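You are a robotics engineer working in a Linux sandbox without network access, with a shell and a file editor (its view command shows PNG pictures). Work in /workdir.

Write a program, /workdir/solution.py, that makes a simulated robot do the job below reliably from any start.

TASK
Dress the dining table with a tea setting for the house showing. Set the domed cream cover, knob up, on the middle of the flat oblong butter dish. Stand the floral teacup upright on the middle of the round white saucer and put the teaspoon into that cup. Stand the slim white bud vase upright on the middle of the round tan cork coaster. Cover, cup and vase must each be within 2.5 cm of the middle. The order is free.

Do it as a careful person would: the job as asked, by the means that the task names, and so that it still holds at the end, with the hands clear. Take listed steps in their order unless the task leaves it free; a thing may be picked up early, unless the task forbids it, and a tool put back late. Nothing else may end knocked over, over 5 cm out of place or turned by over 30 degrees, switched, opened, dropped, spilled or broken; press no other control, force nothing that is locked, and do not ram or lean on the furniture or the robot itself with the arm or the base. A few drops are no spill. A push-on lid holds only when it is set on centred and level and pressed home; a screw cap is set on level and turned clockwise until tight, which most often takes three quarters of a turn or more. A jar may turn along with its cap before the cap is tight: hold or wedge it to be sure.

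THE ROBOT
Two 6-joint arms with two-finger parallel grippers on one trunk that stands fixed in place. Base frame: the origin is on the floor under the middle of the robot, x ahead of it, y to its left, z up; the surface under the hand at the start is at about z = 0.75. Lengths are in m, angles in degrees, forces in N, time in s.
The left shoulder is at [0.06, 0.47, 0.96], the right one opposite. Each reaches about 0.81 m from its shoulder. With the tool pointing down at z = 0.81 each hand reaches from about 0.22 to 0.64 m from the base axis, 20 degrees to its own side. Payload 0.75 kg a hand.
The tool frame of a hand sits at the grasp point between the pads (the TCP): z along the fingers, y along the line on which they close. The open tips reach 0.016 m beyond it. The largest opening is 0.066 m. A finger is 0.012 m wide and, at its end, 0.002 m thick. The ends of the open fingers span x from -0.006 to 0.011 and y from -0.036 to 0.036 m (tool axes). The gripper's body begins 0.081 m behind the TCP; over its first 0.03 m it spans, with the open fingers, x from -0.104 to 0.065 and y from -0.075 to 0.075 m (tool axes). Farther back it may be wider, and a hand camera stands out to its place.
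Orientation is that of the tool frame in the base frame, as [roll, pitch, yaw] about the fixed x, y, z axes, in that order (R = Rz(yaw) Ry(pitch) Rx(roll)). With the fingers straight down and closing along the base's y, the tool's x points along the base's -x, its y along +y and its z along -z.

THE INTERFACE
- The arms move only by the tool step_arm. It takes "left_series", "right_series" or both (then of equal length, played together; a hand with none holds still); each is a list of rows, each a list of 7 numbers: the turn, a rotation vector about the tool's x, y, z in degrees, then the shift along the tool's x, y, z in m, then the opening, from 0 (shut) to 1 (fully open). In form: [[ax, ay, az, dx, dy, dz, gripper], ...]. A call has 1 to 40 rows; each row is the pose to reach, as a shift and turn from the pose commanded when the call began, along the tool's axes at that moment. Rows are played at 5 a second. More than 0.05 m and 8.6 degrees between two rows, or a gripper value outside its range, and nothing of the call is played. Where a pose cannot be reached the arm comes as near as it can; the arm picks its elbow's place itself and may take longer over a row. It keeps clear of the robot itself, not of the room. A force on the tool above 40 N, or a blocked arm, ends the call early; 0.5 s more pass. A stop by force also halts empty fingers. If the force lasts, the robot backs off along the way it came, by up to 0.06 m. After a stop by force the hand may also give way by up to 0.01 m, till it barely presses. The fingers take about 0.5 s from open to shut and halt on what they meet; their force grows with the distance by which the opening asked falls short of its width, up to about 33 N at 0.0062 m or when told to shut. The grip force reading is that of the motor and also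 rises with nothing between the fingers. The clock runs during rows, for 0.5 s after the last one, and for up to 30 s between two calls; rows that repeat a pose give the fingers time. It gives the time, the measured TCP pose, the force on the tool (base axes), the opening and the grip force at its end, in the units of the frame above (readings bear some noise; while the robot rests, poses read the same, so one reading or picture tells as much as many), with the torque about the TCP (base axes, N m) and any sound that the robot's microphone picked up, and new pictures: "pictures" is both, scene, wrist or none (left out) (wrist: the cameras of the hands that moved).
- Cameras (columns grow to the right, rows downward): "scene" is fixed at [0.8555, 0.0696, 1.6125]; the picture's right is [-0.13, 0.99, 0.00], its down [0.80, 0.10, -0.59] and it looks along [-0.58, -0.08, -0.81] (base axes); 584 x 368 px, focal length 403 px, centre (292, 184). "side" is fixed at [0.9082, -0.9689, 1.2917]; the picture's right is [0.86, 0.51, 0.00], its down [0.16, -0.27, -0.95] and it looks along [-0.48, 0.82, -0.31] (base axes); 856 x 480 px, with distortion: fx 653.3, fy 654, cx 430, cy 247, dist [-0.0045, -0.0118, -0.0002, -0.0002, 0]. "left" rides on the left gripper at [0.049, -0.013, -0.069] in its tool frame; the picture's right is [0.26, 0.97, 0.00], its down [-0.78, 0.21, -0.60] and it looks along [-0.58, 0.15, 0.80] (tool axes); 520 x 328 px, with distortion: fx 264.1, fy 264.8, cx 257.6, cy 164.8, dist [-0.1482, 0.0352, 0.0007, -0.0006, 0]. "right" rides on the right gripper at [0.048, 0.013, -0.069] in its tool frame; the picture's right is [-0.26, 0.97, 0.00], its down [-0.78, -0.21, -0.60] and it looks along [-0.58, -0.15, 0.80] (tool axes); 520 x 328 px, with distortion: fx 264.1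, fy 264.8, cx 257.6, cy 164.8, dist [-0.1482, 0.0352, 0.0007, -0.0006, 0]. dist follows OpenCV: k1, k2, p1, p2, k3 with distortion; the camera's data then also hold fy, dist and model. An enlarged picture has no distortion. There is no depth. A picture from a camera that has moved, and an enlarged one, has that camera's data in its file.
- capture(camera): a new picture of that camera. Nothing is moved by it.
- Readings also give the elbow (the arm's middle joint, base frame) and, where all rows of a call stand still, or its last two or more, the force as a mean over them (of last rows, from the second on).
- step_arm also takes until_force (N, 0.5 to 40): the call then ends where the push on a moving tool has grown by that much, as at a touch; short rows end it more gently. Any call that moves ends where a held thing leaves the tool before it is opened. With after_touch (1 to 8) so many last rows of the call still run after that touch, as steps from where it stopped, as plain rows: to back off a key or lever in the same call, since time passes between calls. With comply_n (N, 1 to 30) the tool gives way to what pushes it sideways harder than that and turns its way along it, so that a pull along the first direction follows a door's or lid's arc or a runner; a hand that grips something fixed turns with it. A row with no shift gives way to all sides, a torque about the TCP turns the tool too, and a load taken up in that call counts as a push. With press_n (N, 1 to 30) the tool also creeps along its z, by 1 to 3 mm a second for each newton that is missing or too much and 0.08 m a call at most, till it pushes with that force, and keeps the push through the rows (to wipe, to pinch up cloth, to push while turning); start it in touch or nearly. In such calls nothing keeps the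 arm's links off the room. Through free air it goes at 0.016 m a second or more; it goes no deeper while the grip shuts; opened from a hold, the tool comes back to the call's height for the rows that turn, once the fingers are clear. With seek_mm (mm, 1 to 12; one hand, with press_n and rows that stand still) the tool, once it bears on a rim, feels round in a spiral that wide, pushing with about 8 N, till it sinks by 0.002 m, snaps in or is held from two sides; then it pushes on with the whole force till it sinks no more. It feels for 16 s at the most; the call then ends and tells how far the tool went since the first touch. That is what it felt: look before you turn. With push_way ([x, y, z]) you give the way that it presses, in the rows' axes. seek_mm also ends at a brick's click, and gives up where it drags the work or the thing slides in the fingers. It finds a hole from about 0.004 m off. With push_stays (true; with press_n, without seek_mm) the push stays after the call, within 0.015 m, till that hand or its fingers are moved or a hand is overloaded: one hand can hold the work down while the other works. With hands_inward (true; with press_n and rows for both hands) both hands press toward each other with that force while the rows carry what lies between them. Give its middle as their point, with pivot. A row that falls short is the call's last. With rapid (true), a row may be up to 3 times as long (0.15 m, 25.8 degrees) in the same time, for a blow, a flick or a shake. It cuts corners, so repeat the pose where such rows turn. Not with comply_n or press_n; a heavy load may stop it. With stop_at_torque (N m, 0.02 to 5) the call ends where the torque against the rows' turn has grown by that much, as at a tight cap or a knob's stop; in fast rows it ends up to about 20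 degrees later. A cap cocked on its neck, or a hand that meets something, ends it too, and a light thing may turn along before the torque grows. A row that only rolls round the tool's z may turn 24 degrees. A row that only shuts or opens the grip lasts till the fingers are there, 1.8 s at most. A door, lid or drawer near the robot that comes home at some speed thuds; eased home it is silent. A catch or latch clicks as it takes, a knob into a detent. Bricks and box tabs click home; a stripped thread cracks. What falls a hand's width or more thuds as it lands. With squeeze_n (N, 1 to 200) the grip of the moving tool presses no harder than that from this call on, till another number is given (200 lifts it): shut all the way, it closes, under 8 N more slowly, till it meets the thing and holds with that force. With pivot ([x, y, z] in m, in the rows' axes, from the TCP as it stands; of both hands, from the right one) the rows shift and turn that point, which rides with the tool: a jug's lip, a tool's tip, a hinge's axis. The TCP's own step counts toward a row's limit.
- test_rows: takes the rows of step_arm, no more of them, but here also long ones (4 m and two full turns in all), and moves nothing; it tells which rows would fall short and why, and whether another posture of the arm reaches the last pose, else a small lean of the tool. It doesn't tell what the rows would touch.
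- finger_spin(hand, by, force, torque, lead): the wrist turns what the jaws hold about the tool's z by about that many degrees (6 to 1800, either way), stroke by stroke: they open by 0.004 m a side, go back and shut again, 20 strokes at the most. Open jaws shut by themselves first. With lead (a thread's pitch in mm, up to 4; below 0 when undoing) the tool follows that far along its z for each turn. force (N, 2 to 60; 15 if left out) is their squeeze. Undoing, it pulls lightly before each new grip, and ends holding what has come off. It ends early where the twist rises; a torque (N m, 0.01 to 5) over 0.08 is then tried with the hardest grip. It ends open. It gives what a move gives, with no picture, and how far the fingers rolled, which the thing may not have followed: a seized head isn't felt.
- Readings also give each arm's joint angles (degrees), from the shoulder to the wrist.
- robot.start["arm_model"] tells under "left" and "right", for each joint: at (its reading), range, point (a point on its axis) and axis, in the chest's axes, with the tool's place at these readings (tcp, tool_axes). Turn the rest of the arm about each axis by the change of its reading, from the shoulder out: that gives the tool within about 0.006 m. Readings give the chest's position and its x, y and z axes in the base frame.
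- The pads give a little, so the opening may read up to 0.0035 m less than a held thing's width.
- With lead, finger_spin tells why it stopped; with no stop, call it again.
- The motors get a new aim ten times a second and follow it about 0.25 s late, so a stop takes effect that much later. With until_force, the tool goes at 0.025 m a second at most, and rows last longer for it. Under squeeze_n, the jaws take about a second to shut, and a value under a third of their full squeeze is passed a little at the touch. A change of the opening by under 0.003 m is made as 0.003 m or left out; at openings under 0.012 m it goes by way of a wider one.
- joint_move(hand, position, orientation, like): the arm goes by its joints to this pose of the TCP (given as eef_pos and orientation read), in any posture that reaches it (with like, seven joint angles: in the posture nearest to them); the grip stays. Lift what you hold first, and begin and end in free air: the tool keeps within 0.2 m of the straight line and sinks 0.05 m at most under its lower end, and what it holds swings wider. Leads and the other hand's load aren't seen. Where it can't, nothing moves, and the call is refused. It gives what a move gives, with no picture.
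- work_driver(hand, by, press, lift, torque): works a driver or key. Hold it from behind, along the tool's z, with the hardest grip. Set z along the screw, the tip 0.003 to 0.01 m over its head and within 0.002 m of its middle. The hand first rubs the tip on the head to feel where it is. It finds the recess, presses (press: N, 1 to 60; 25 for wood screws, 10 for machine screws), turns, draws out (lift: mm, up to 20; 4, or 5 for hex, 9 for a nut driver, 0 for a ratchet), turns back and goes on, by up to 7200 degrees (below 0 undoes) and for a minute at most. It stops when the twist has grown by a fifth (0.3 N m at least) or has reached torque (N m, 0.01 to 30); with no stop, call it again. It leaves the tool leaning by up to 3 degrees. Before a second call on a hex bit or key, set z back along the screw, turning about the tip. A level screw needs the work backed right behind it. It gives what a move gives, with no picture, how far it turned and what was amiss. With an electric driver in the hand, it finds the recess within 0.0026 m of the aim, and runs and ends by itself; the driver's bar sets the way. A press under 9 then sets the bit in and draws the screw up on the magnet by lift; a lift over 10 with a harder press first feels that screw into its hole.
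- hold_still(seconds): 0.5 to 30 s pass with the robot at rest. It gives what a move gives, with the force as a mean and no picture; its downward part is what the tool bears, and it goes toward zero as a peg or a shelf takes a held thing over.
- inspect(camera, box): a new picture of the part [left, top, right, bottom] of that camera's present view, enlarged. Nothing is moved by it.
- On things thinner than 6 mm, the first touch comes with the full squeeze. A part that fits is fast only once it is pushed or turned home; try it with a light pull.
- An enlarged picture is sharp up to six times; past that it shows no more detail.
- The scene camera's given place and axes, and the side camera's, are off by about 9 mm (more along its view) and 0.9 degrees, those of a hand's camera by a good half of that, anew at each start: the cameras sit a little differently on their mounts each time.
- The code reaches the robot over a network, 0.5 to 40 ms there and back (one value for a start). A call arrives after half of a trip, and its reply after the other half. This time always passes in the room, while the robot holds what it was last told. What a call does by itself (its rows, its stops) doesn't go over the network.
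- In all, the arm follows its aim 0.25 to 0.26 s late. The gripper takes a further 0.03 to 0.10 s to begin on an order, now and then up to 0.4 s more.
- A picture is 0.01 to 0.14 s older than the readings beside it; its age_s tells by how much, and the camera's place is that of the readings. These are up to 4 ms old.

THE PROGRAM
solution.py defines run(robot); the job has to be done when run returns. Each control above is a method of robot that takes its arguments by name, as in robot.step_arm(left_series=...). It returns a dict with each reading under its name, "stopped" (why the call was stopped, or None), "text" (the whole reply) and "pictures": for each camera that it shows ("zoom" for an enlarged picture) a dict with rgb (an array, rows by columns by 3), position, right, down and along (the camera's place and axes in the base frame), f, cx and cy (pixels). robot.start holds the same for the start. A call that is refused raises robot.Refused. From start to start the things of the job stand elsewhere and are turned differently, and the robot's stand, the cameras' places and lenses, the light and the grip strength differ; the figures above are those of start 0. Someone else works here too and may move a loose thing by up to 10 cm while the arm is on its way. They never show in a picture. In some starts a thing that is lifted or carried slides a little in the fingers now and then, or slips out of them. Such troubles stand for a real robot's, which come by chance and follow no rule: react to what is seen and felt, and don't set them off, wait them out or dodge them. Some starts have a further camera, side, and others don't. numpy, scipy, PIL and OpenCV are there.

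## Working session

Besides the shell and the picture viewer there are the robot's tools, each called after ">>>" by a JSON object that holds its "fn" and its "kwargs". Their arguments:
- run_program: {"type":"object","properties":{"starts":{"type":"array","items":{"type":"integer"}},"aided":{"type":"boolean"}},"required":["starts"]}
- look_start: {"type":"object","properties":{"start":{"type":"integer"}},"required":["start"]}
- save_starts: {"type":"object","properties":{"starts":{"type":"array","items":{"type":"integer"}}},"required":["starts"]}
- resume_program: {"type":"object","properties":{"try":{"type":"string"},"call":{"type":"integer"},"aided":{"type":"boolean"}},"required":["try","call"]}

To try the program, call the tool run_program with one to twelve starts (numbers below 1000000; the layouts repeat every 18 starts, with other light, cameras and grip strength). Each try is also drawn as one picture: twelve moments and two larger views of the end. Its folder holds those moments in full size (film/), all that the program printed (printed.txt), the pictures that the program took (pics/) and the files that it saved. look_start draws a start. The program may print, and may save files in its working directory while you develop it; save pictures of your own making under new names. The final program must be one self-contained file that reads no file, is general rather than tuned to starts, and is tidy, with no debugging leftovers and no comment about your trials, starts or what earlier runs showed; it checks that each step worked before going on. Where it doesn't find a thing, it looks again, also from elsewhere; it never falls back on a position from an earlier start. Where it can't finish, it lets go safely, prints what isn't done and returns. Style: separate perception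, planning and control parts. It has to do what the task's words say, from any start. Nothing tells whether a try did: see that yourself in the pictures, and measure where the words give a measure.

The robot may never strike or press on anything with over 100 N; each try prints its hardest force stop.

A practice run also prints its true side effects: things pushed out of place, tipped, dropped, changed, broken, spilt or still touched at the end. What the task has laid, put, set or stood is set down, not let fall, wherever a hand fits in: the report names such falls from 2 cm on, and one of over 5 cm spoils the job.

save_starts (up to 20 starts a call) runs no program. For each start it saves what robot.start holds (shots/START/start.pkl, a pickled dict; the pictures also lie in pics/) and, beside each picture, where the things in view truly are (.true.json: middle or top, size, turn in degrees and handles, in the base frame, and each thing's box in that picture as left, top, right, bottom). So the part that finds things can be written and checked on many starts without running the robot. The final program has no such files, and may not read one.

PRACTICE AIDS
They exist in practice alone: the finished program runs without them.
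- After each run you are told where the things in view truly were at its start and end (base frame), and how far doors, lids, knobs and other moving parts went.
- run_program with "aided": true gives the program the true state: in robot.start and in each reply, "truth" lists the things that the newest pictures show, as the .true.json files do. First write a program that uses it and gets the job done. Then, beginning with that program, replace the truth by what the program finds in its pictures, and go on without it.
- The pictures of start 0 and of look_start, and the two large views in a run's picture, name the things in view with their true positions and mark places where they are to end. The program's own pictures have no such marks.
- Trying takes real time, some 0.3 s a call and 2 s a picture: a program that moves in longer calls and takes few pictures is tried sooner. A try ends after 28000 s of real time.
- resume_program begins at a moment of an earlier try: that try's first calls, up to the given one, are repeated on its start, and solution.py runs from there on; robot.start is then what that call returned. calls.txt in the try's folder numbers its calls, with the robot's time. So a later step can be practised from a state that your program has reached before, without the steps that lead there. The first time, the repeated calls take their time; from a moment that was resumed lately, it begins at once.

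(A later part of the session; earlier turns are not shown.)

```bash
cd /workdir && cat src/20_perception.py
```

```text
# ======================================================================================
# Perception: outlines against edges
# ======================================================================================

EDGE_NOISE = 2.0         # pixels; large, since neighbouring points of an outline err alike
SPOT = 0.12              # the side of a square of the table that is searched in one go


class Belief:
    """A pose whose twist from the prior is Gaussian. A fit changes pose and covariance.

    doubt is the prior's covariance, or its six standard deviations.
    """

    def __init__(self, pose, doubt=np.ones(6)):
        self.pose = self.prior = pose
        self.covariance = self.doubt = np.diag(doubt ** 2) if doubt.ndim == 1 else doubt
        self.weight = np.linalg.inv(self.doubt)


def camera_pose(picture):
    axes = np.c_[picture["right"], picture["down"], picture["along"]]
    return frame(picture["position"], Rotation.from_matrix(axes).as_matrix())


class View:
    """A picture without distortion, with its camera at carrier.pose @ mount.

    Its screens may stand in front of the things. Each is a solid, its pose on the carrier and a margin.
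    Its change, if it has one, is the contrast with an earlier picture of the same fixed camera.
    """

    def __init__(self, picture, carrier, mount=np.eye(4)):
        self.carrier, self.mount, self.screens, self.change = carrier, mount, [], None
        self.focal, self.centre = picture["f"], np.array([picture["cx"], picture["cy"]]) - 0.5
        rgb = picture["rgb"]
        valid = np.ones(rgb.shape[:2], np.uint8)
        if picture.get("dist") is not None:
            border = np.array([40, 20])
            lens = self._matrix(picture.get("fy", self.focal))
            self.centre = self.centre + border
            size = tuple(int(n) for n in np.array(rgb.shape[1::-1]) + 2 * border)
            maps = cv2.initUndistortRectifyMap(lens, np.asarray(picture["dist"], float), None,
                                               self._matrix(self.focal), size, cv2.CV_32FC1)
            valid = cv2.remap(valid, *maps, cv2.INTER_NEAREST)
            rgb = cv2.remap(rgb, *maps, cv2.INTER_CUBIC, borderMode=cv2.BORDER_REPLICATE)
        self.valid = cv2.erode(valid, np.ones((7, 7), np.uint8), borderValue=0)
        self.image = cv2.GaussianBlur(rgb.astype(np.float32), (0, 0), 0.8)
        self._directions, self._contrasts = {}, {}

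    def _matrix(self, focal_y):
        return np.array([[self.focal, 0, self.centre[0]], [0, focal_y, self.centre[1]], [0, 0, 1]])

    @property
    def pose(self):
        return self.carrier.pose @ self.mount

    def screened(self, bodies, margin):
        self.screens = self.screens + [(solid, inverse(self.carrier.pose) @ pose, margin) for solid, pose in bodies]
        return self

    def project(self, local):
        """Pixels of points that are given in the camera's frame."""
        return self.centre.astype(local.dtype) + self.focal * local[..., :2] / np.maximum(local[..., 2:], 0.005)

    def pixels(self, points):
        return self.project(carry(inverse(self.pose), points))

    def pixel_size(self, point):
        return max(carry(inverse(self.pose), point)[2], 0.05) / self.focal

    def shows(self, points, others=()):
        """For each point, whether it is in the picture and neither the robot nor other bodies hide it."""
        seen = sample(self.valid, self.pixels(points)[None], cv2.INTER_NEAREST)[0] > 0
        screens = [(solid, self.carrier.pose @ pose, margin) for solid, pose, margin in self.screens]
        eye = self.pose[:3, 3]
        for solid, pose, margin in screens + [(solid, pose, 0.002) for solid, pose in others]:
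            if seen.any():
                back = inverse(pose)
                seen[seen] = ~solid.hides(carry(back, eye), carry(back, points[seen]), margin)
        return seen

    def without(self, poses):
        """A mask of the picture without these things, their shadows and the screens."""
        mask = self.valid.copy()
        bodies = [(solid, pose, 0.012) for name in poses for solid, pose in bodies_of(name, poses[name])]
        for solid, pose, margin in bodies + [(solid, self.carrier.pose @ pose, 0) for solid, pose, _ in self.screens]:
            corners = carry(pose, solid.corners)
            if carry(inverse(self.pose), corners)[:, 2].max() > 0.01:
                points = np.vstack([corners, corners - margin * UP])
                hull = cv2.convexHull(np.clip(self.pixels(points), -9999, 9999).astype(np.int32))
                cv2.fillConvexPoly(mask, hull, 0)
                cv2.polylines(mask, [hull], True, 0, int(margin / self.pixel_size(pose[:3, 3])) + 3)
        return mask

    def directions(self, blur):
        """Per pixel: the edge's direction as a doubled angle, and the direction of growing brightness.

        Both are normalised, so that faint and strong edges count nearly alike and grain hardly at all.
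        """
        if blur not in self._directions:
            dx, dy = (cv2.Sobel(self.image, cv2.CV_32F, *order, scale=1 / 8) for order in ((1, 0), (0, 1)))
            energy = (dx * dx + dy * dy).mean(2) + 2.5 ** 2
            maps = np.dstack([(dx * dx - dy * dy).mean(2) / energy, (2 * dx * dy).mean(2) / energy,
                              dx.mean(2) / np.sqrt(energy), dy.mean(2) / np.sqrt(energy)])
            self._directions[blur] = cv2.GaussianBlur(maps * self.valid[..., None], (0, 0), blur)
        return self._directions[blur]

    def contrast_with(self, ground):
        """Per pixel, from 0 to 1: how far its colour stands out from that in another image."""
        gap = (length(self.image - ground) / (length(ground) + 100)) ** 2
        return cv2.GaussianBlur(gap / (gap + 0.1 ** 2) * self.valid, (0, 0), 0.7)

    def contrast(self, pixel_size):
        """The contrast of each pixel with the few centimetres around it."""
        window = int(np.clip(0.003 / pixel_size, 1, 8)) * 16 + 1
        if window not in self._contrasts:
            ground = cv2.medianBlur(np.clip(self.image, 0, 255).astype(np.uint8), window)
            self._contrasts[window] = self.contrast_with(ground.astype(np.float32))
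        return self._contrasts[window]


def sample(image, pixels, method=cv2.INTER_LINEAR):
    if not pixels.size:
        return np.zeros(pixels.shape[:2] + image.shape[2:], image.dtype)
    return cv2.remap(image, np.clip(pixels, -9, 9999).astype(np.float32), None, method)


def depth_inside(polygon, pixels):
    """How far the pixels lie inside a convex polygon."""
    sides = np.roll(polygon, -1, 0) - polygon
    inward = np.c_[-sides[:, 1], sides[:, 0]] / (length(sides)[:, None] + 1e-12)
    return (pixels @ inward.T - np.sum(polygon * inward, 1) + 1e3 * (length(sides) < 1e-6)).min(1)


class Outline:
    """Points of a shape that make edges in a view, with their normals in the picture.

    The normals point away from the bright side, where that is known.
    """

    def __init__(self, shape, pose, view, count=100):
        local = inverse(view.pose) @ pose
        loops = []
        for corners in [solid.corners for solid in shape.solids] + shape.rims:
            pixels = view.project(carry(local, corners))
            order = cv2.convexHull(pixels.astype(np.float32), returnPoints=False)[:, 0]
            loops.append((corners[order], pixels[order]))
        whole = cv2.convexHull(np.vstack([polygon for _, polygon in loops]).astype(np.float32))
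        self.step = np.clip(cv2.arcLength(whole, True) / count, 2.0, 1000 / count)
        points, normals, owners = [], [], []
        for index, (corners, polygon) in enumerate(loops):
            sides = np.roll(polygon, -1, 0) - polygon
            lengths = length(sides) + 1e-9
            ends = np.cumsum(lengths)
            along = np.arange(self.step / 2, ends[-1], self.step)
            side = np.searchsorted(ends, along)
            share = 1 - (ends[side] - along) / lengths[side]
            points.append(corners[side] + share[:, None] * (np.roll(corners, -1, 0) - corners)[side])
            normals.append(np.c_[sides[side, 1], -sides[side, 0]] / lengths[side, None])
            owners.append(np.full(len(side), index))
        self.points, self.normals, owners = np.vstack(points), np.vstack(normals), np.concatenate(owners)
        mouth = len(shape.solids)
        self.normals[owners > mouth] *= -1
        self.bright = (owners != mouth) & (shape.tone == "white")
        beside = view.project(carry(local, self.points)) + 0.5 * self.normals
        outer = carry(local, self.points)[:, 2] > 0.02
        for index in range(mouth):
            outer &= (owners >= mouth) | (owners == index) | (depth_inside(loops[index][1], beside) < 0)
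        if len(loops) > mouth + 1:
            wall = 0.004 / view.pixel_size(pose[:3, 3])
            outer &= (owners <= mouth) | (depth_inside(loops[mouth][1], beside) > wall)
        self.total = np.clip(outer.sum(), 1, 1.5 * count)
        self.keep(outer)

    def keep(self, mask):
        self.points, self.normals, self.bright = self.points[mask], self.normals[mask], self.bright[mask]
        return self

    def agreement(self, view, pixels, blur):
        """How well each row of pixels, one row for each trial pose, runs along edges."""
        x, y = self.normals.T
        doubled, brighter = 1 - 0.5 * self.bright, -0.5 * self.bright
        wanted = np.c_[doubled * (x * x - y * y), doubled * 2 * x * y, brighter * x, brighter * y]
        found = sample(view.directions(blur), pixels)
        return found.reshape(len(pixels), -1) @ wanted.astype(np.float32).ravel()

    def nearest_edges(self, view, pixels, slack):
        """For each point, the offset along its normal to the likeliest edge, and that edge's weight."""
        offsets = around(3 * slack + 2, 0.5)
        lines = pixels[:, None] + offsets[:, None] * self.normals[:, None]
        tangents = np.c_[-self.normals[:, 1], self.normals[:, 0]][:, None]
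        colours = sum(sample(view.image, lines + side * tangents) for side in (-1, 0, 1)) / 3
        fall = colours[:, :-2] - colours[:, 2:]
        strength = length(fall) / np.sqrt(3) * np.where(self.bright[:, None] & (fall.sum(2) < 0), 0.4, 1)
        before, here, after = strength[:, :-2], strength[:, 1:-1], strength[:, 2:]
        peak, offsets = (here > before) & (here >= after), offsets[2:-2]
        best = (peak * np.sqrt(here) * np.exp(-0.5 * (offsets / (1.5 * slack)) ** 2)).argmax(1)
        before, here, after, peak = (a[np.arange(len(best)), best] for a in (before, here, after, peak))
        between = 0.25 * np.clip((before - after) / np.minimum(before - 2 * here + after, -1e-6), -1, 1)
        return offsets[best] + between, peak * here ** 2 / (here ** 2 + 16)


def upright_bodies(poses, but=None):
    """The bodies of the things that are tall enough to hide others."""
    return [body for name, pose in poses.items() if name != but and not SHAPES[name].flat
            for body in bodies_of(name, pose)]


def seen_outline(view, name, poses, count=100):
    """The part of a thing's outline that the view shows, among the other things at their poses."""
    outline = Outline(SHAPES[name], poses[name], view, count)
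    return outline.keep(view.shows(carry(poses[name], outline.points), upright_bodies(poses, name)))


def leap(belief, matches, blurs=(6, 4, 2.5, 1.5), loads=()):
    """Move a belief to the best of many poses drawn from it, where it is too far off to be adjusted.

    loads are the beliefs of the things that would move along with it.
    """
    random, pairs = np.random.default_rng(0), [pair for pair in matches() if len(pair[2].points)]
    best, start, reach = np.zeros((1, 6)), belief.pose, 1.4
    for blur in blurs:
        twists = best[random.integers(len(best), size=2500)]
        twists[50:] += reach * random.standard_normal((len(twists) - 50, 6)) @ np.linalg.cholesky(belief.doubt).T
        poses = np.tile(start, (len(twists), 1, 1))
        poses[:, :3, :3] = Rotation.from_rotvec(twists[:, 3:]).as_matrix() @ start[:3, :3]
        poses[:, :3, 3] += twists[:, :3]
        scores = -0.2 * np.sum(twists @ belief.weight * twists, 1)
        for view, owner, outline in pairs:
            if owner is belief or owner in loads:
                local = inverse(view.pose) @ poses @ (inverse(start) @ owner.pose)
            else:
                local = inverse(view.mount) @ np.linalg.inv(poses) @ owner.pose
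            local = local.astype(np.float32)
            points = outline.points.astype(np.float32) @ local[:, :3, :3].swapaxes(1, 2) + local[:, None, :3, 3]
            scores += outline.agreement(view, view.project(points), blur)
        best, reach = twists[np.argsort(-scores)[:60]], 0.3 * reach
    belief.pose = nudged(start, best[0])


def adjust(free, matches, slacks):
    """Move the free beliefs till outlines lie on edges.

    matches() lists (view, belief, outline). slacks are the pixel errors expected, one for each round.
    """
    size = 6 * len(free)
    slots = {belief: np.arange(6) + 6 * index for index, belief in enumerate(free)}
    unused = np.arange(6) + size
    for slack in slacks:
        normal, pull = np.zeros((size + 6, size + 6)), np.zeros(size + 6)
        for belief, slot in slots.items():
            normal[np.ix_(slot, slot)] += belief.weight
            pull[slot] -= belief.weight @ difference(belief.pose, belief.prior)
        for view, belief, outline in matches():
            if len(outline.points) < 4:
                continue
            points = carry(belief.pose, outline.points)
            local = carry(inverse(view.pose), points)
            offsets, weights = outline.nearest_edges(view, view.project(local), slack)
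            weights = weights / (1 + (offsets / slack) ** 2) ** 1.5 / EDGE_NOISE ** 2
            slope = np.c_[outline.normals, -np.sum(outline.normals * local[:, :2], 1) / local[:, 2]]
            slope = (slope * view.focal / local[:, 2:]) @ view.pose[:3, :3].T
            jacobian = np.c_[slope, np.cross(points - belief.pose[:3, 3], slope),
                             -slope, -np.cross(points - view.carrier.pose[:3, 3], slope)]
            slot = np.r_[slots.get(belief, unused), slots.get(view.carrier, unused)]
            normal[np.ix_(slot, slot)] += jacobian.T @ (jacobian * weights[:, None])
            pull[slot] += jacobian.T @ (weights * offsets)
        covariance = np.linalg.inv(normal[:size, :size])
        step = covariance @ pull[:size]
        for belief, slot in slots.items():
            belief.pose = nudged(belief.pose, step[slot])
            belief.covariance = covariance[np.ix_(slot, slot)]


def matcher(views, beliefs, others):
    """The matches of the things that have beliefs; the other things only hide them."""
    def matches():
        poses = {**others, **{name: belief.pose for name, belief in beliefs.items()}}
        return [(view, belief, seen_outline(view, name, poses)) for view in views for name, belief in beliefs.items()]
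    return matches


def true_mount(picture, mount, opening):
    """Where a hand camera truly sits, from the fingers in its picture."""
    belief = Belief(mount, spread(0.005, 0.25))
    view, tips = View(picture, belief), [Belief(pose) for pose in finger_poses(opening)]

    def matches():
        outlines = [Outline(FINGER_TIP, tip.pose, view) for tip in tips]
        return [(view, tip, outline.keep(outline.points[:, 2] > -0.028)) for tip, outline in zip(tips, outlines)]
    leap(belief, matches, (2.5, 1.5, 1, 1))
    adjust([belief], matches, (3, 3, 2, 2, 1.5, 1.5, 1))
    return belief.pose


def evidence(view, name, poses):
    """The share of a thing's outline that the view shows, and the share of that which lies on edges."""
    outline = seen_outline(view, name, poses)
    if len(outline.points) < 8:
        return 0.0, 0.0
    pixels = view.pixels(carry(poses[name], outline.points))
    slack = np.clip(0.0008 / view.pixel_size(poses[name][:3, 3]), 0.7, 3.0)
    lines = pixels[:, None] + np.linspace(-slack, slack, 5)[:, None] * outline.normals[:, None]
    x, y = outline.normals.T[:, :, None]
    found = sample(view.directions(0.5), lines)
    along = (found[..., 0] * (x * x - y * y) + found[..., 1] * 2 * x * y).max(1)
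    offsets, weights = outline.nearest_edges(view, pixels, 2.0 * slack)
    on_edge = np.clip(along / 0.6, 0, 1) * np.where(weights > 0, np.exp(-0.5 * (offsets / (2 * slack)) ** 2), 0)
    return min(1.0, len(outline.points) / outline.total), float(on_edge.mean())


def support(views, name, poses):
    """The same over several views: the sum of the shares shown, and the mean share on edges."""
    shown, on_edges = np.transpose([evidence(view, name, poses) for view in views])
    return shown.sum(), shown @ on_edges / max(shown.sum(), 1e-6)


def seen_from_close(views, name, poses):
    return any(view.pixel_size(poses[name][:3, 3]) < 0.0016 and evidence(view, name, poses)[0] > 0.15 for view in views)


def crowding(view, name, poses):
    """The share of a thing's picture that other things take up too."""
    free = view.without({other: pose for other, pose in poses.items() if other != name})
    return 1 - sample(free, view.pixels(carry(poses[name], SHAPES[name].skin))[None], cv2.INTER_NEAREST).mean()


def within_outline(view, image, name, poses):
    """Samples of an image of the view's size, from where it shows the thing."""
    skin = SHAPES[name].skin
    points = carry(poses[name], 0.8 * skin + 0.2 * skin.mean(0))
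    return sample(image, view.pixels(points[view.shows(points, upright_bodies(poses, name))])[None])[0]


def tone_fits(view, name, poses):
    """Whether the colour within the outline suits the thing: only the coaster is tan."""
    colours = within_outline(view, view.image, name, poses)
    if SHAPES[name].tone == "dark or shiny" or len(colours) < 20:
        return True
    red, _, blue = np.median(colours, 0)
    return ((red - blue) / (red + 10) > 0.155) == (SHAPES[name].tone == "tan")


def novelty(view, name, poses):
    """How much the view has changed within the thing's outline, from 0 to 1."""
    changes = [] if view.change is None else within_outline(view, view.change, name, poses)
    return np.mean(changes) if len(changes) else 0.0


def spoon_score(view, contrast, pose, moves):
    """For each move of the spoon, how much its bowl and its stem stand out, against what lies around them."""
    def mean(xs, ys, z):
        local = carry(inverse(view.pose) @ pose, grid(xs, ys, [z]) / 1000).astype(np.float32)
        return sample(contrast, view.project(local + moves)).mean(1)
    bowl = mean((32, 42, 52, 62), (-7, 0, 7), 8) - mean((35, 47, 60), (-25, 25), 4)
    stem = (mean((-66, -56, -46, -36), [0], 2) + mean((-25, -12, 0, 12), [0], 8)) / 2
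    stem -= mean((-60, -35, -10, 10), (-15, 15), 2)
    beyond = mean((-105, -95, -85, 85, 95, 105), (-3, 3), 2)
    return bowl + stem - 0.5 * abs(bowl - stem) - beyond


def search(view, name, rest, spots, others, keep=4):
    """The best poses for a thing that lies as rest says, at any yaw near any of the spots."""
    shape = SHAPES[name]
    period = shape.period if tilt_of(rest) < 1 else 360
    yaws = np.arange(0, period, 30 if name == "cup" else 8) if period else [0]
    screens, to_camera, trials = upright_bodies(others), inverse(view.pose), []
    unclaimed = view.without(others if name == "spoon" else {})
    for x, y in spots:
        size = view.pixel_size((x, y, TABLE_Z))
        blur = 1.5 if size > 0.0012 else 3.0
        step = max(0.003, 1.5 * blur * size)
        shifts = grid(around(SPOT / 2, step), around(SPOT / 2, step), [0])
        shifts = shifts[view.shows(shifts + (x, y, TABLE_Z + shape.height / 2), screens) | shape.flat]
        if not view.shows(shifts + (x, y, TABLE_Z + shape.height / 2)).any():
            continue
        moves = (shifts @ to_camera[:3, :3].T).astype(np.float32)[:, None]
        contrast = view.contrast(size) * unclaimed if name == "spoon" and view.change is None else view.change
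        for yaw in yaws:
            pose = standing(x, y, yaw) @ rest
            outline = Outline(shape, pose, view, 50)
            if len(outline.points):
                local = carry(to_camera @ pose, outline.points).astype(np.float32)
                scores = outline.agreement(view, view.project(local + moves), blur) / outline.total
                if name == "spoon":
                    scores = scores + spoon_score(view, contrast, pose, moves)
                trials.append((scores.max(), shifted(pose, shifts[scores.argmax()])))
    best = []
    for _, pose in sorted(trials, key=lambda trial: -trial[0]):
        if len(best) < keep and all(length(pose[:3, 3] - other[:3, 3]) > 0.025 or
                                    abs(wrapped(yaw_of(pose) - yaw_of(other), period or 1)) > 25 for other in best):
            best.append(pose)
    return best
```

```bash
cd /workdir && cat src/25_scene.py
```

```text
# ======================================================================================
# Perception: the scene
# ======================================================================================

SURE, LIKELY = 0.72, 0.6                   # shares of an outline that lie on edges
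WHOLE_TABLE = grid(np.arange(0.26, 0.8, SPOT), np.arange(-0.48, 0.55, SPOT))
SLOPES = grid(around(0.3, 0.02), around(0.3, 0.02))
IN_GRIP = spread((0.004, 0.002, 0.004), (5, 7, 4))     # how far a held thing may have slid, in tool axes


def spots_near(pose):
    return pose[:2, 3] + grid((-SPOT / 2, SPOT / 2), (-SPOT / 2, SPOT / 2))


def apart(pose, other):
    return length(pose[:2, 3] - other[:2, 3])


def rest_of(name, pose):
    """The pose as it would be on the bare table, if it is near one of the ways in which the thing rests."""
    for rest in RESTS[name]:
        place = pose @ inverse(rest)
        if tilt_of(place) < 25:
            return standing(*place[:2, 3], yaw_of(place)) @ rest
    return pose


def settled(name, pose, poses):
    """The pose in which a thing comes to rest from this one, tipped by the flat things that it lies on."""
    if name == "spoon" and in_cup(pose, poses):
        return pose
    shape, pose = SHAPES[name], rest_of(name, pose)
    if name in FLOORS:
        return pose
    points, centre = carry(pose, np.vstack([shape.corners, shape.skin])), carry(pose, shape.weight)
    points = points[points[:, 2] < points[:, 2].min() + 0.025]
    floors = floor_under(points, poses)
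    slopes = SLOPES if floors.max() > TABLE_Z else np.zeros((1, 2))
    drops = (points[:, 2] - floors + slopes @ (points - centre)[:, :2].T).min(1)
    best = (drops - 0.002 * length(slopes)).argmax()
    tipped = nudged(frame(centre), [0, 0, -drops[best], slopes[best, 1], -slopes[best, 0], 0])
    return tipped @ frame(-centre) @ pose


def angle_between(pose, other):
    return np.degrees(length(difference(pose, other)[3:]))


def resting_belief(name, pose, poses, shift, yaw):
    """A thing that stands on the bare table is level; one on a flat thing less so, any other even less."""
    if name == "spoon" and in_cup(pose, poses):
        return Belief(pose, spread(0.004, 5))
    propped = name not in FLOORS and any(
        base in poses and apart(pose, poses[base]) < SHAPES[base].radius + SHAPES[name].inner for base in FLOORS)
    height, tilt = (0.0015, 3) if tilt_of(pose) > 1 else (0.001, 1.5) if propped else (1e-4, 0.01)
    return Belief(pose, spread((shift, shift, height), (tilt, tilt, yaw)))


def levelled(name, pose, poses):
    """A thing that seems to lie nearly as it should is taken to do so."""
    expected = settled(name, pose, poses)
    return expected if angle_between(pose, expected) < 4 else pose


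def held_belief(tool, grip, doubt):
    """A held thing slides and turns about the fingers."""
    pose, axes = tool @ grip, tool[:3, :3]
    lever = np.cross(axes.T, pose[:3, 3] - tool[:3, 3]).T
    to_twist = np.block([[axes, lever], [np.zeros((3, 3)), axes]])
    return Belief(pose, to_twist @ np.diag(doubt ** 2) @ to_twist.T)


def in_cup(spoon, poses):
    """Whether the spoon's bowl is down in the cup."""
    if "cup" not in poses:
        return False
    x, y, z = carry(inverse(poses["cup"]) @ spoon, SPOON_BOWL)
    return np.hypot(x, y) < 0.035 and z < 0.05 and spoon[2, 0] < -0.3


def riders(name, poses):
    """What goes along when this thing is moved, with its pose in the thing's frame."""
    if name == "cup" and "spoon" in poses and in_cup(poses["spoon"], poses):
        return {"spoon": inverse(poses["cup"]) @ poses["spoon"]}
    return {}


def placed(name, pose, carried):
    return {name: pose, **{rider: pose @ offset for rider, offset in carried.items()}}


def overlaps(name, pose, others):
    """Whether the thing would stand where another of its kind, flat or tall, does."""
    return any(SHAPES[other].flat == SHAPES[name].flat and "spoon" not in (name, other) and
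               apart(pose, others[other]) < 0.9 * (SHAPES[name].inner + SHAPES[other].inner) for other in others)


class Scene:
    """Where the things rest, and what the cameras make of it."""

    def __init__(self, robot, hands):
        self.robot, self.hands, self.poses = robot, hands, {}
        self.lenses = {name: picture for name, picture in robot.start["pictures"].items() if name not in HANDS}
        self.fixed = {name: Belief(camera_pose(picture), spread(0.012, 1.0)) for name, picture in self.lenses.items()}
        self.table_points = np.zeros((0, 2))
        self.last_seen, self.dropped, self.carried, self.handled = {}, {}, {}, set()
        self.overview = self.before_spoon = None          # the scene camera's last survey; that before the spoon left
        self.refuted = {name: [] for name in SHAPES}      # poses at which a close look did not find the thing

    # ---- pictures

    def view(self, camera, point=None, radius=0.13):
        """A new view; that of a fixed camera may be enlarged around a point."""
        if camera in self.hands:
            hand = self.hands[camera]
            view = View(self.robot.capture(camera=camera)["pictures"][camera], hand.belief(), hand.mount)
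            view.screened(fingers(hand.pose, hand.width), 0.001)
        else:
            view = View(self._picture(camera, point, radius), self.fixed[camera])
        view.camera = camera
        return view.screened([body for side, hand in self.hands.items() if side != camera
                              for body in hand.bodies()], 0.004)

    def _picture(self, camera, point, radius):
        lens = self.lenses[camera]
        if point is not None:
            local, size = carry(inverse(self.fixed[camera].pose), point), np.array(lens["rgb"].shape[1::-1])
            middle = (lens["cx"], lens["cy"]) + lens["f"] * local[:2] / local[2]
            half = size / size[1] * min(lens["f"] * radius / abs(local[2]), size[1] / 2 - 1)
            middle = np.clip(middle, half, size - half)
            box = [int(round(edge)) for edge in np.r_[middle - half, middle + half]]
            return self.robot.inspect(camera=camera, box=box)["pictures"]["zoom"]
        return self.robot.capture(camera=camera)["pictures"][camera]

    def everything(self):
        """The poses of the resting and of the held things."""
        return {**self.poses, **{hand.held: hand.pose @ hand.grip for hand in self.hands.values() if hand.held}}

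    def picked_up(self, hand, name):
        self.carried = riders(name, self.poses)
        self.handled |= {name, *self.carried}
        self.dropped.pop(name, None)
        if name == "spoon":
            self.before_spoon, self.overview.change = self.overview.image, None
        hand.held, hand.grip = name, inverse(hand.pose) @ self.poses[name]
        self.poses = {other: pose for other, pose in self.poses.items() if other not in (name, *self.carried)}

    def released(self, hand):
        self.poses.update(placed(hand.held, hand.pose @ hand.grip, self.carried))
        hand.held = None

    def refute(self, name):
        self.refuted[name].append(self.poses.pop(name, self.last_seen[name]))

    def lost(self, hand):
        self.dropped[hand.held] = hand.pose @ hand.grip
        self.last_seen.update(placed(hand.held, hand.pose @ hand.grip, self.carried))
        hand.held = None

    # ---- fitting

    def align(self, view, witnesses=()):
        """Bring a camera's belief near the truth: by the resting things, and by its hand's load in other views."""
        view.carrier.pose, hand = view.carrier.prior, self.hands.get(view.camera)
        matches = matcher([view], {name: Belief(pose) for name, pose in self.poses.items()}, self.everything())
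        if hand and hand.held:
            load = Belief(hand.pose @ hand.grip)
            witnessed = matcher(witnesses, {hand.held: load}, self.poses)
            leap(view.carrier, lambda: matches() + witnessed(), loads=[load])
        elif self.poses and np.trace(view.carrier.doubt) > 0.005 ** 2:
            leap(view.carrier, matches)
            adjust([view.carrier], matches, (3, 2, 2))

    def register(self, views, shift=0.003, grip_doubt=IN_GRIP):
        """Fit the cameras and the known things to the views together; gives the poses of the things.

        Things that are seen only from afar stay where they are, unless the shift is a wide one.
        """
        beliefs = {name: resting_belief(name, levelled(name, pose, self.poses), self.poses, shift, 3)
                   if shift > 0.01 or seen_from_close(views, name, self.poses) else Belief(pose, spread(2e-4, 0.1))
                   for name, pose in self.poses.items()}
        for view in views:
            hand = self.hands.get(view.camera)
            if hand and hand.held:
                beliefs[hand.held] = held = held_belief(view.carrier.pose, hand.grip, grip_doubt)
                leap(held, matcher(views, {hand.held: held}, self.poses))
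        carriers = list(dict.fromkeys(view.carrier for view in views))
        adjust(carriers + list(beliefs.values()), matcher(views, beliefs, self.everything()), (3, 3, 2, 2, 1.5, 1.5))
        return {**self.everything(), **{name: belief.pose for name, belief in beliefs.items()}}

    def fit(self, views):
        for index, view in enumerate(views):
            self.align(view, views[:index])
        return self.register(views)

    def commit(self, views, poses):
        """Keep what a fit has found."""
        self.poses = {name: poses[name] for name in self.poses}
        self.last_seen.update(self.poses)
        for camera, view in {view.camera: view for view in views}.items():
            if camera in self.fixed:
                self.fixed[camera] = Belief(view.carrier.pose, view.carrier.covariance + np.diag(spread(5e-4, 0.05) ** 2))
                continue
            hand = self.hands[camera]
            hand.learn(view.carrier)
            if hand.held:
                hand.grip = inverse(hand.pose) @ poses[hand.held]

    # ---- finding

    def others(self, name):
        return {other: pose for other, pose in self.everything().items() if other != name}

    def credence(self, views, name, pose):
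        """The support for a thing at a pose, less for what speaks against that pose."""
        others = self.others(name)
        poses = {**others, name: pose}
        shown, on_edges = support(views, name, poses)
        if shown < 0.3 or overlaps(name, pose, others) or not tone_fits(views[0], name, poses):
            return 0.0
        if name == "spoon" and in_cup(pose, others):   # it mirrors the cup, and stands out less
            on_edges *= 1.15
        elif name == "spoon":   # thin as it is, it also fits along the edges of other things, but those are not new
            crowded = 1 - 0.2 * crowding(views[0], name, poses)
            on_edges *= np.interp(novelty(self.overview, name, poses), (0.25, 0.55), (crowded, 1.2))
        return on_edges * 0.88 ** sum(apart(pose, refuted) < 0.03 for refuted in self.refuted[name])

    def refined(self, views, name, pose):
        """The pose near this one that fits the views best, and its credence."""
        others = self.others(name)
        for slacks in ((3, 2), (2, 1.5, 1.5)):
            belief = resting_belief(name, settled(name, pose, others), others, 0.01, 15)
            adjust([belief], matcher(views, {name: belief}, others), slacks)
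            pose = belief.pose
        return pose, self.credence(views, name, pose)

    def trials(self, view, name, spots, rests):
        """Poses at which the view may show the thing, on the table or on what else is there."""
        others, poses = self.others(name), []
        avoided = {other: at for other, at in others.items() if other not in FLOORS or name not in self.handled}
        for pose in [pose for rest in rests for pose in search(view, name, rest, spots, avoided)]:
            sight = view.pose[:3, 3] - pose[:3, 3]
            rise = difference(settled(name, pose, others), pose)[2]
            poses.append(shifted(pose, rise * sight / max(sight[2], 0.1)))
        lying = name in self.poses and not in_cup(self.poses[name], others)
        if name == "spoon" and not lying and "cup" in others and length(spots - others["cup"][:2, 3]).min() < SPOT:
            leaning = [others["cup"] @ spoon_in_cup(azimuth, roll, leaning=True)
                       for azimuth in range(0, 360, 4) for roll in (0, 180)]
            poses.append(max(leaning, key=lambda pose: evidence(view, name, {**others, name: pose})[1]))
        return poses

    def find(self, views, name, spots, rests, judges=()):
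        """The likeliest pose of a thing near the spots in the views, and its credence in them and the judges."""
        trials = [pose for view in views for pose in self.trials(view, name, spots, rests)]
        views = [*views, *judges]
        found = sorted((self.refined(views, name, pose) for pose in trials), key=lambda pair: -pair[1])
        if name == "spoon":
            found = self._from_close(views, name, [pose for pose, credence in found if credence > 0.45])
        pose, credence = found[0] if found else (None, 0.0)
        if name == "cup" and credence > LIKELY:
            pose = self._turned_to_handle(views, pose)
        return pose, credence

    def _turned_to_handle(self, views, cup):
        """The cup's turn shows only in its handle, so try them all; in doubt it has not turned."""
        views, former = views + [self.view("scene", cup[:3, 3], 0.09)], self.last_seen.get("cup", cup)

        def score(pose):
            as_before = abs(wrapped(yaw_of(pose) - yaw_of(former))) < 15
            return support(views, "cup", {**self.everything(), "cup": pose})[1] + 0.015 * as_before
        cup = self.refined(views, "cup", cup)[0]
        return max((cup @ frame(rotation=turn("z", yaw)) for yaw in range(0, 360, 10)), key=score)

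    def _from_close(self, views, name, poses):
        """Judge the poses at the first few places again, with an enlarged picture of each place."""
        found, places = [], []
        for pose in poses:
            if len(places) < 4 and all(apart(pose, place) > 0.02 for place in places):
                places.append(pose)
                closer = views + [self.view("scene", pose[:3, 3], 0.09)]
                found += [self.refined(closer, name, near) for near in poses if apart(near, pose) <= 0.02]
                if max(credence for _, credence in found) > SURE:
                    break
        return sorted(found, key=lambda pair: -pair[1])

    def follow(self, views, watched, poses, least):
        """Search again for things that the views don't show where they were; tells whether that changed any.

        A watched thing is searched for at any doubt, another only if it has clearly gone. One that has less
        than the least support, and is not found nearby either, counts as missing.
        """
        changed = False
        for name in [name for name in SHAPES if name in self.poses and (name in watched or name != "spoon")]:
            shown, on_edges = support(views, name, poses)
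            if shown > 0.35 and on_edges < (SURE if name in watched else 0.5):
                pose, better = self.find(views, name, spots_near(self.poses[name]), self.rests(name))
                if better > max(LIKELY, on_edges + 0.1, self.credence(views, name, poses[name]) + 0.1):
                    self.poses[name], changed = pose, True
                elif on_edges < least:
                    del self.poses[name]
                    changed = True
        return changed

    def rests(self, name):
        """A thing that the robot has not yet handled is expected the right way up."""
        return RESTS[name] if name in self.handled else RESTS[name][:1]

    def look(self, hand, subject, point=None):
        """Look with a hand's camera and the scene camera; tells whether the subject is where it is believed."""
        views = [self.view("scene", point), self.view(hand.side)]
        poses = self.fit(views)
        if self.follow(views, [BASES[subject] if hand.held else subject], poses, 0.4):
            poses = self.fit(views)
        if hand.held and any(shown > 0.15 and on_edges < SURE
                             for shown, on_edges in (evidence(view, subject, poses) for view in views)):
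            before = support(views, subject, poses)[1]
            poses = self.register(views, grip_doubt=3 * IN_GRIP)
            if support(views, subject, poses)[1] < before + 0.03:
                poses = self.register(views)
        self.commit(views, poses)
        if subject not in poses:
            return False
        shown, on_edges = support(views, subject, poses)
        return shown > 0.1 and on_edges > 0.5

    def survey(self):
        """With the hands out of the way, check every thing and search for those that are missing."""
        known, self.overview, views = set(self.poses), self.view("scene"), []
        if self.before_spoon is not None:
            self.overview.change = self.overview.contrast_with(self.before_spoon)
        for view in (self.overview, self.view("left"), self.view("right")):
            views.append(view)
            self.align(view)
            if not self.poses:   # landmarks for the hand cameras
                for name in [name for name in SHAPES if name != "spoon"]:
                    self.recover(views, name, thorough=False)
            self.poses = self.register(views, 0.02)
        self.follow(views, known, self.poses, 0.5)
        if "side" in self.fixed and known and len(self.poses) < len(SHAPES):
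            views.append(self.view("side"))
            self.align(views[-1])
        for name in SHAPES:
            if name not in self.poses or (name not in known and self.credence(views, name, self.poses[name]) < SURE):
                self.recover(views, name, thorough=True)
        self.commit(views, self.register(views, 0.02))
        footprints = [carry(pose, 0.8 * SHAPES[name].corners)[:, :2] for name, pose in self.poses.items()]
        self.table_points = np.vstack([self.table_points] + footprints)

    def recover(self, views, name, thorough):
        """Search for a thing: near where it was, then anywhere and, if thorough, in enlarged pictures of all."""
        def enlarged(place, rests):
            tile = self.view("scene", (*place[:2, 3], TABLE_Z), 0.17)
            return self.find([tile], name, spots_near(place), rests, views)

        def searches():
            if name in self.poses:
                yield self.refined(views, name, self.poses.pop(name))
            if name in self.last_seen:
                yield self.find(views, name, spots_near(self.last_seen[name]), RESTS[name])
                yield enlarged(self.last_seen[name], RESTS[name])
            yield self.find(views[:3], name, WHOLE_TABLE, self.rests(name), views[3:])
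            if thorough and best[1] < (SURE + LIKELY) / 2:
                for x, y in grid((0.33, 0.57), (-0.12, 0.12, -0.36, 0.36)):
                    yield enlarged(standing(x, y), RESTS[name])
        best = (None, 0.0)
        for found in searches():
            best = max(best, found, key=lambda pair: pair[1])
            if best[1] > SURE:
                break
        if best[1] > LIKELY:
            self.poses[name] = best[0]
```

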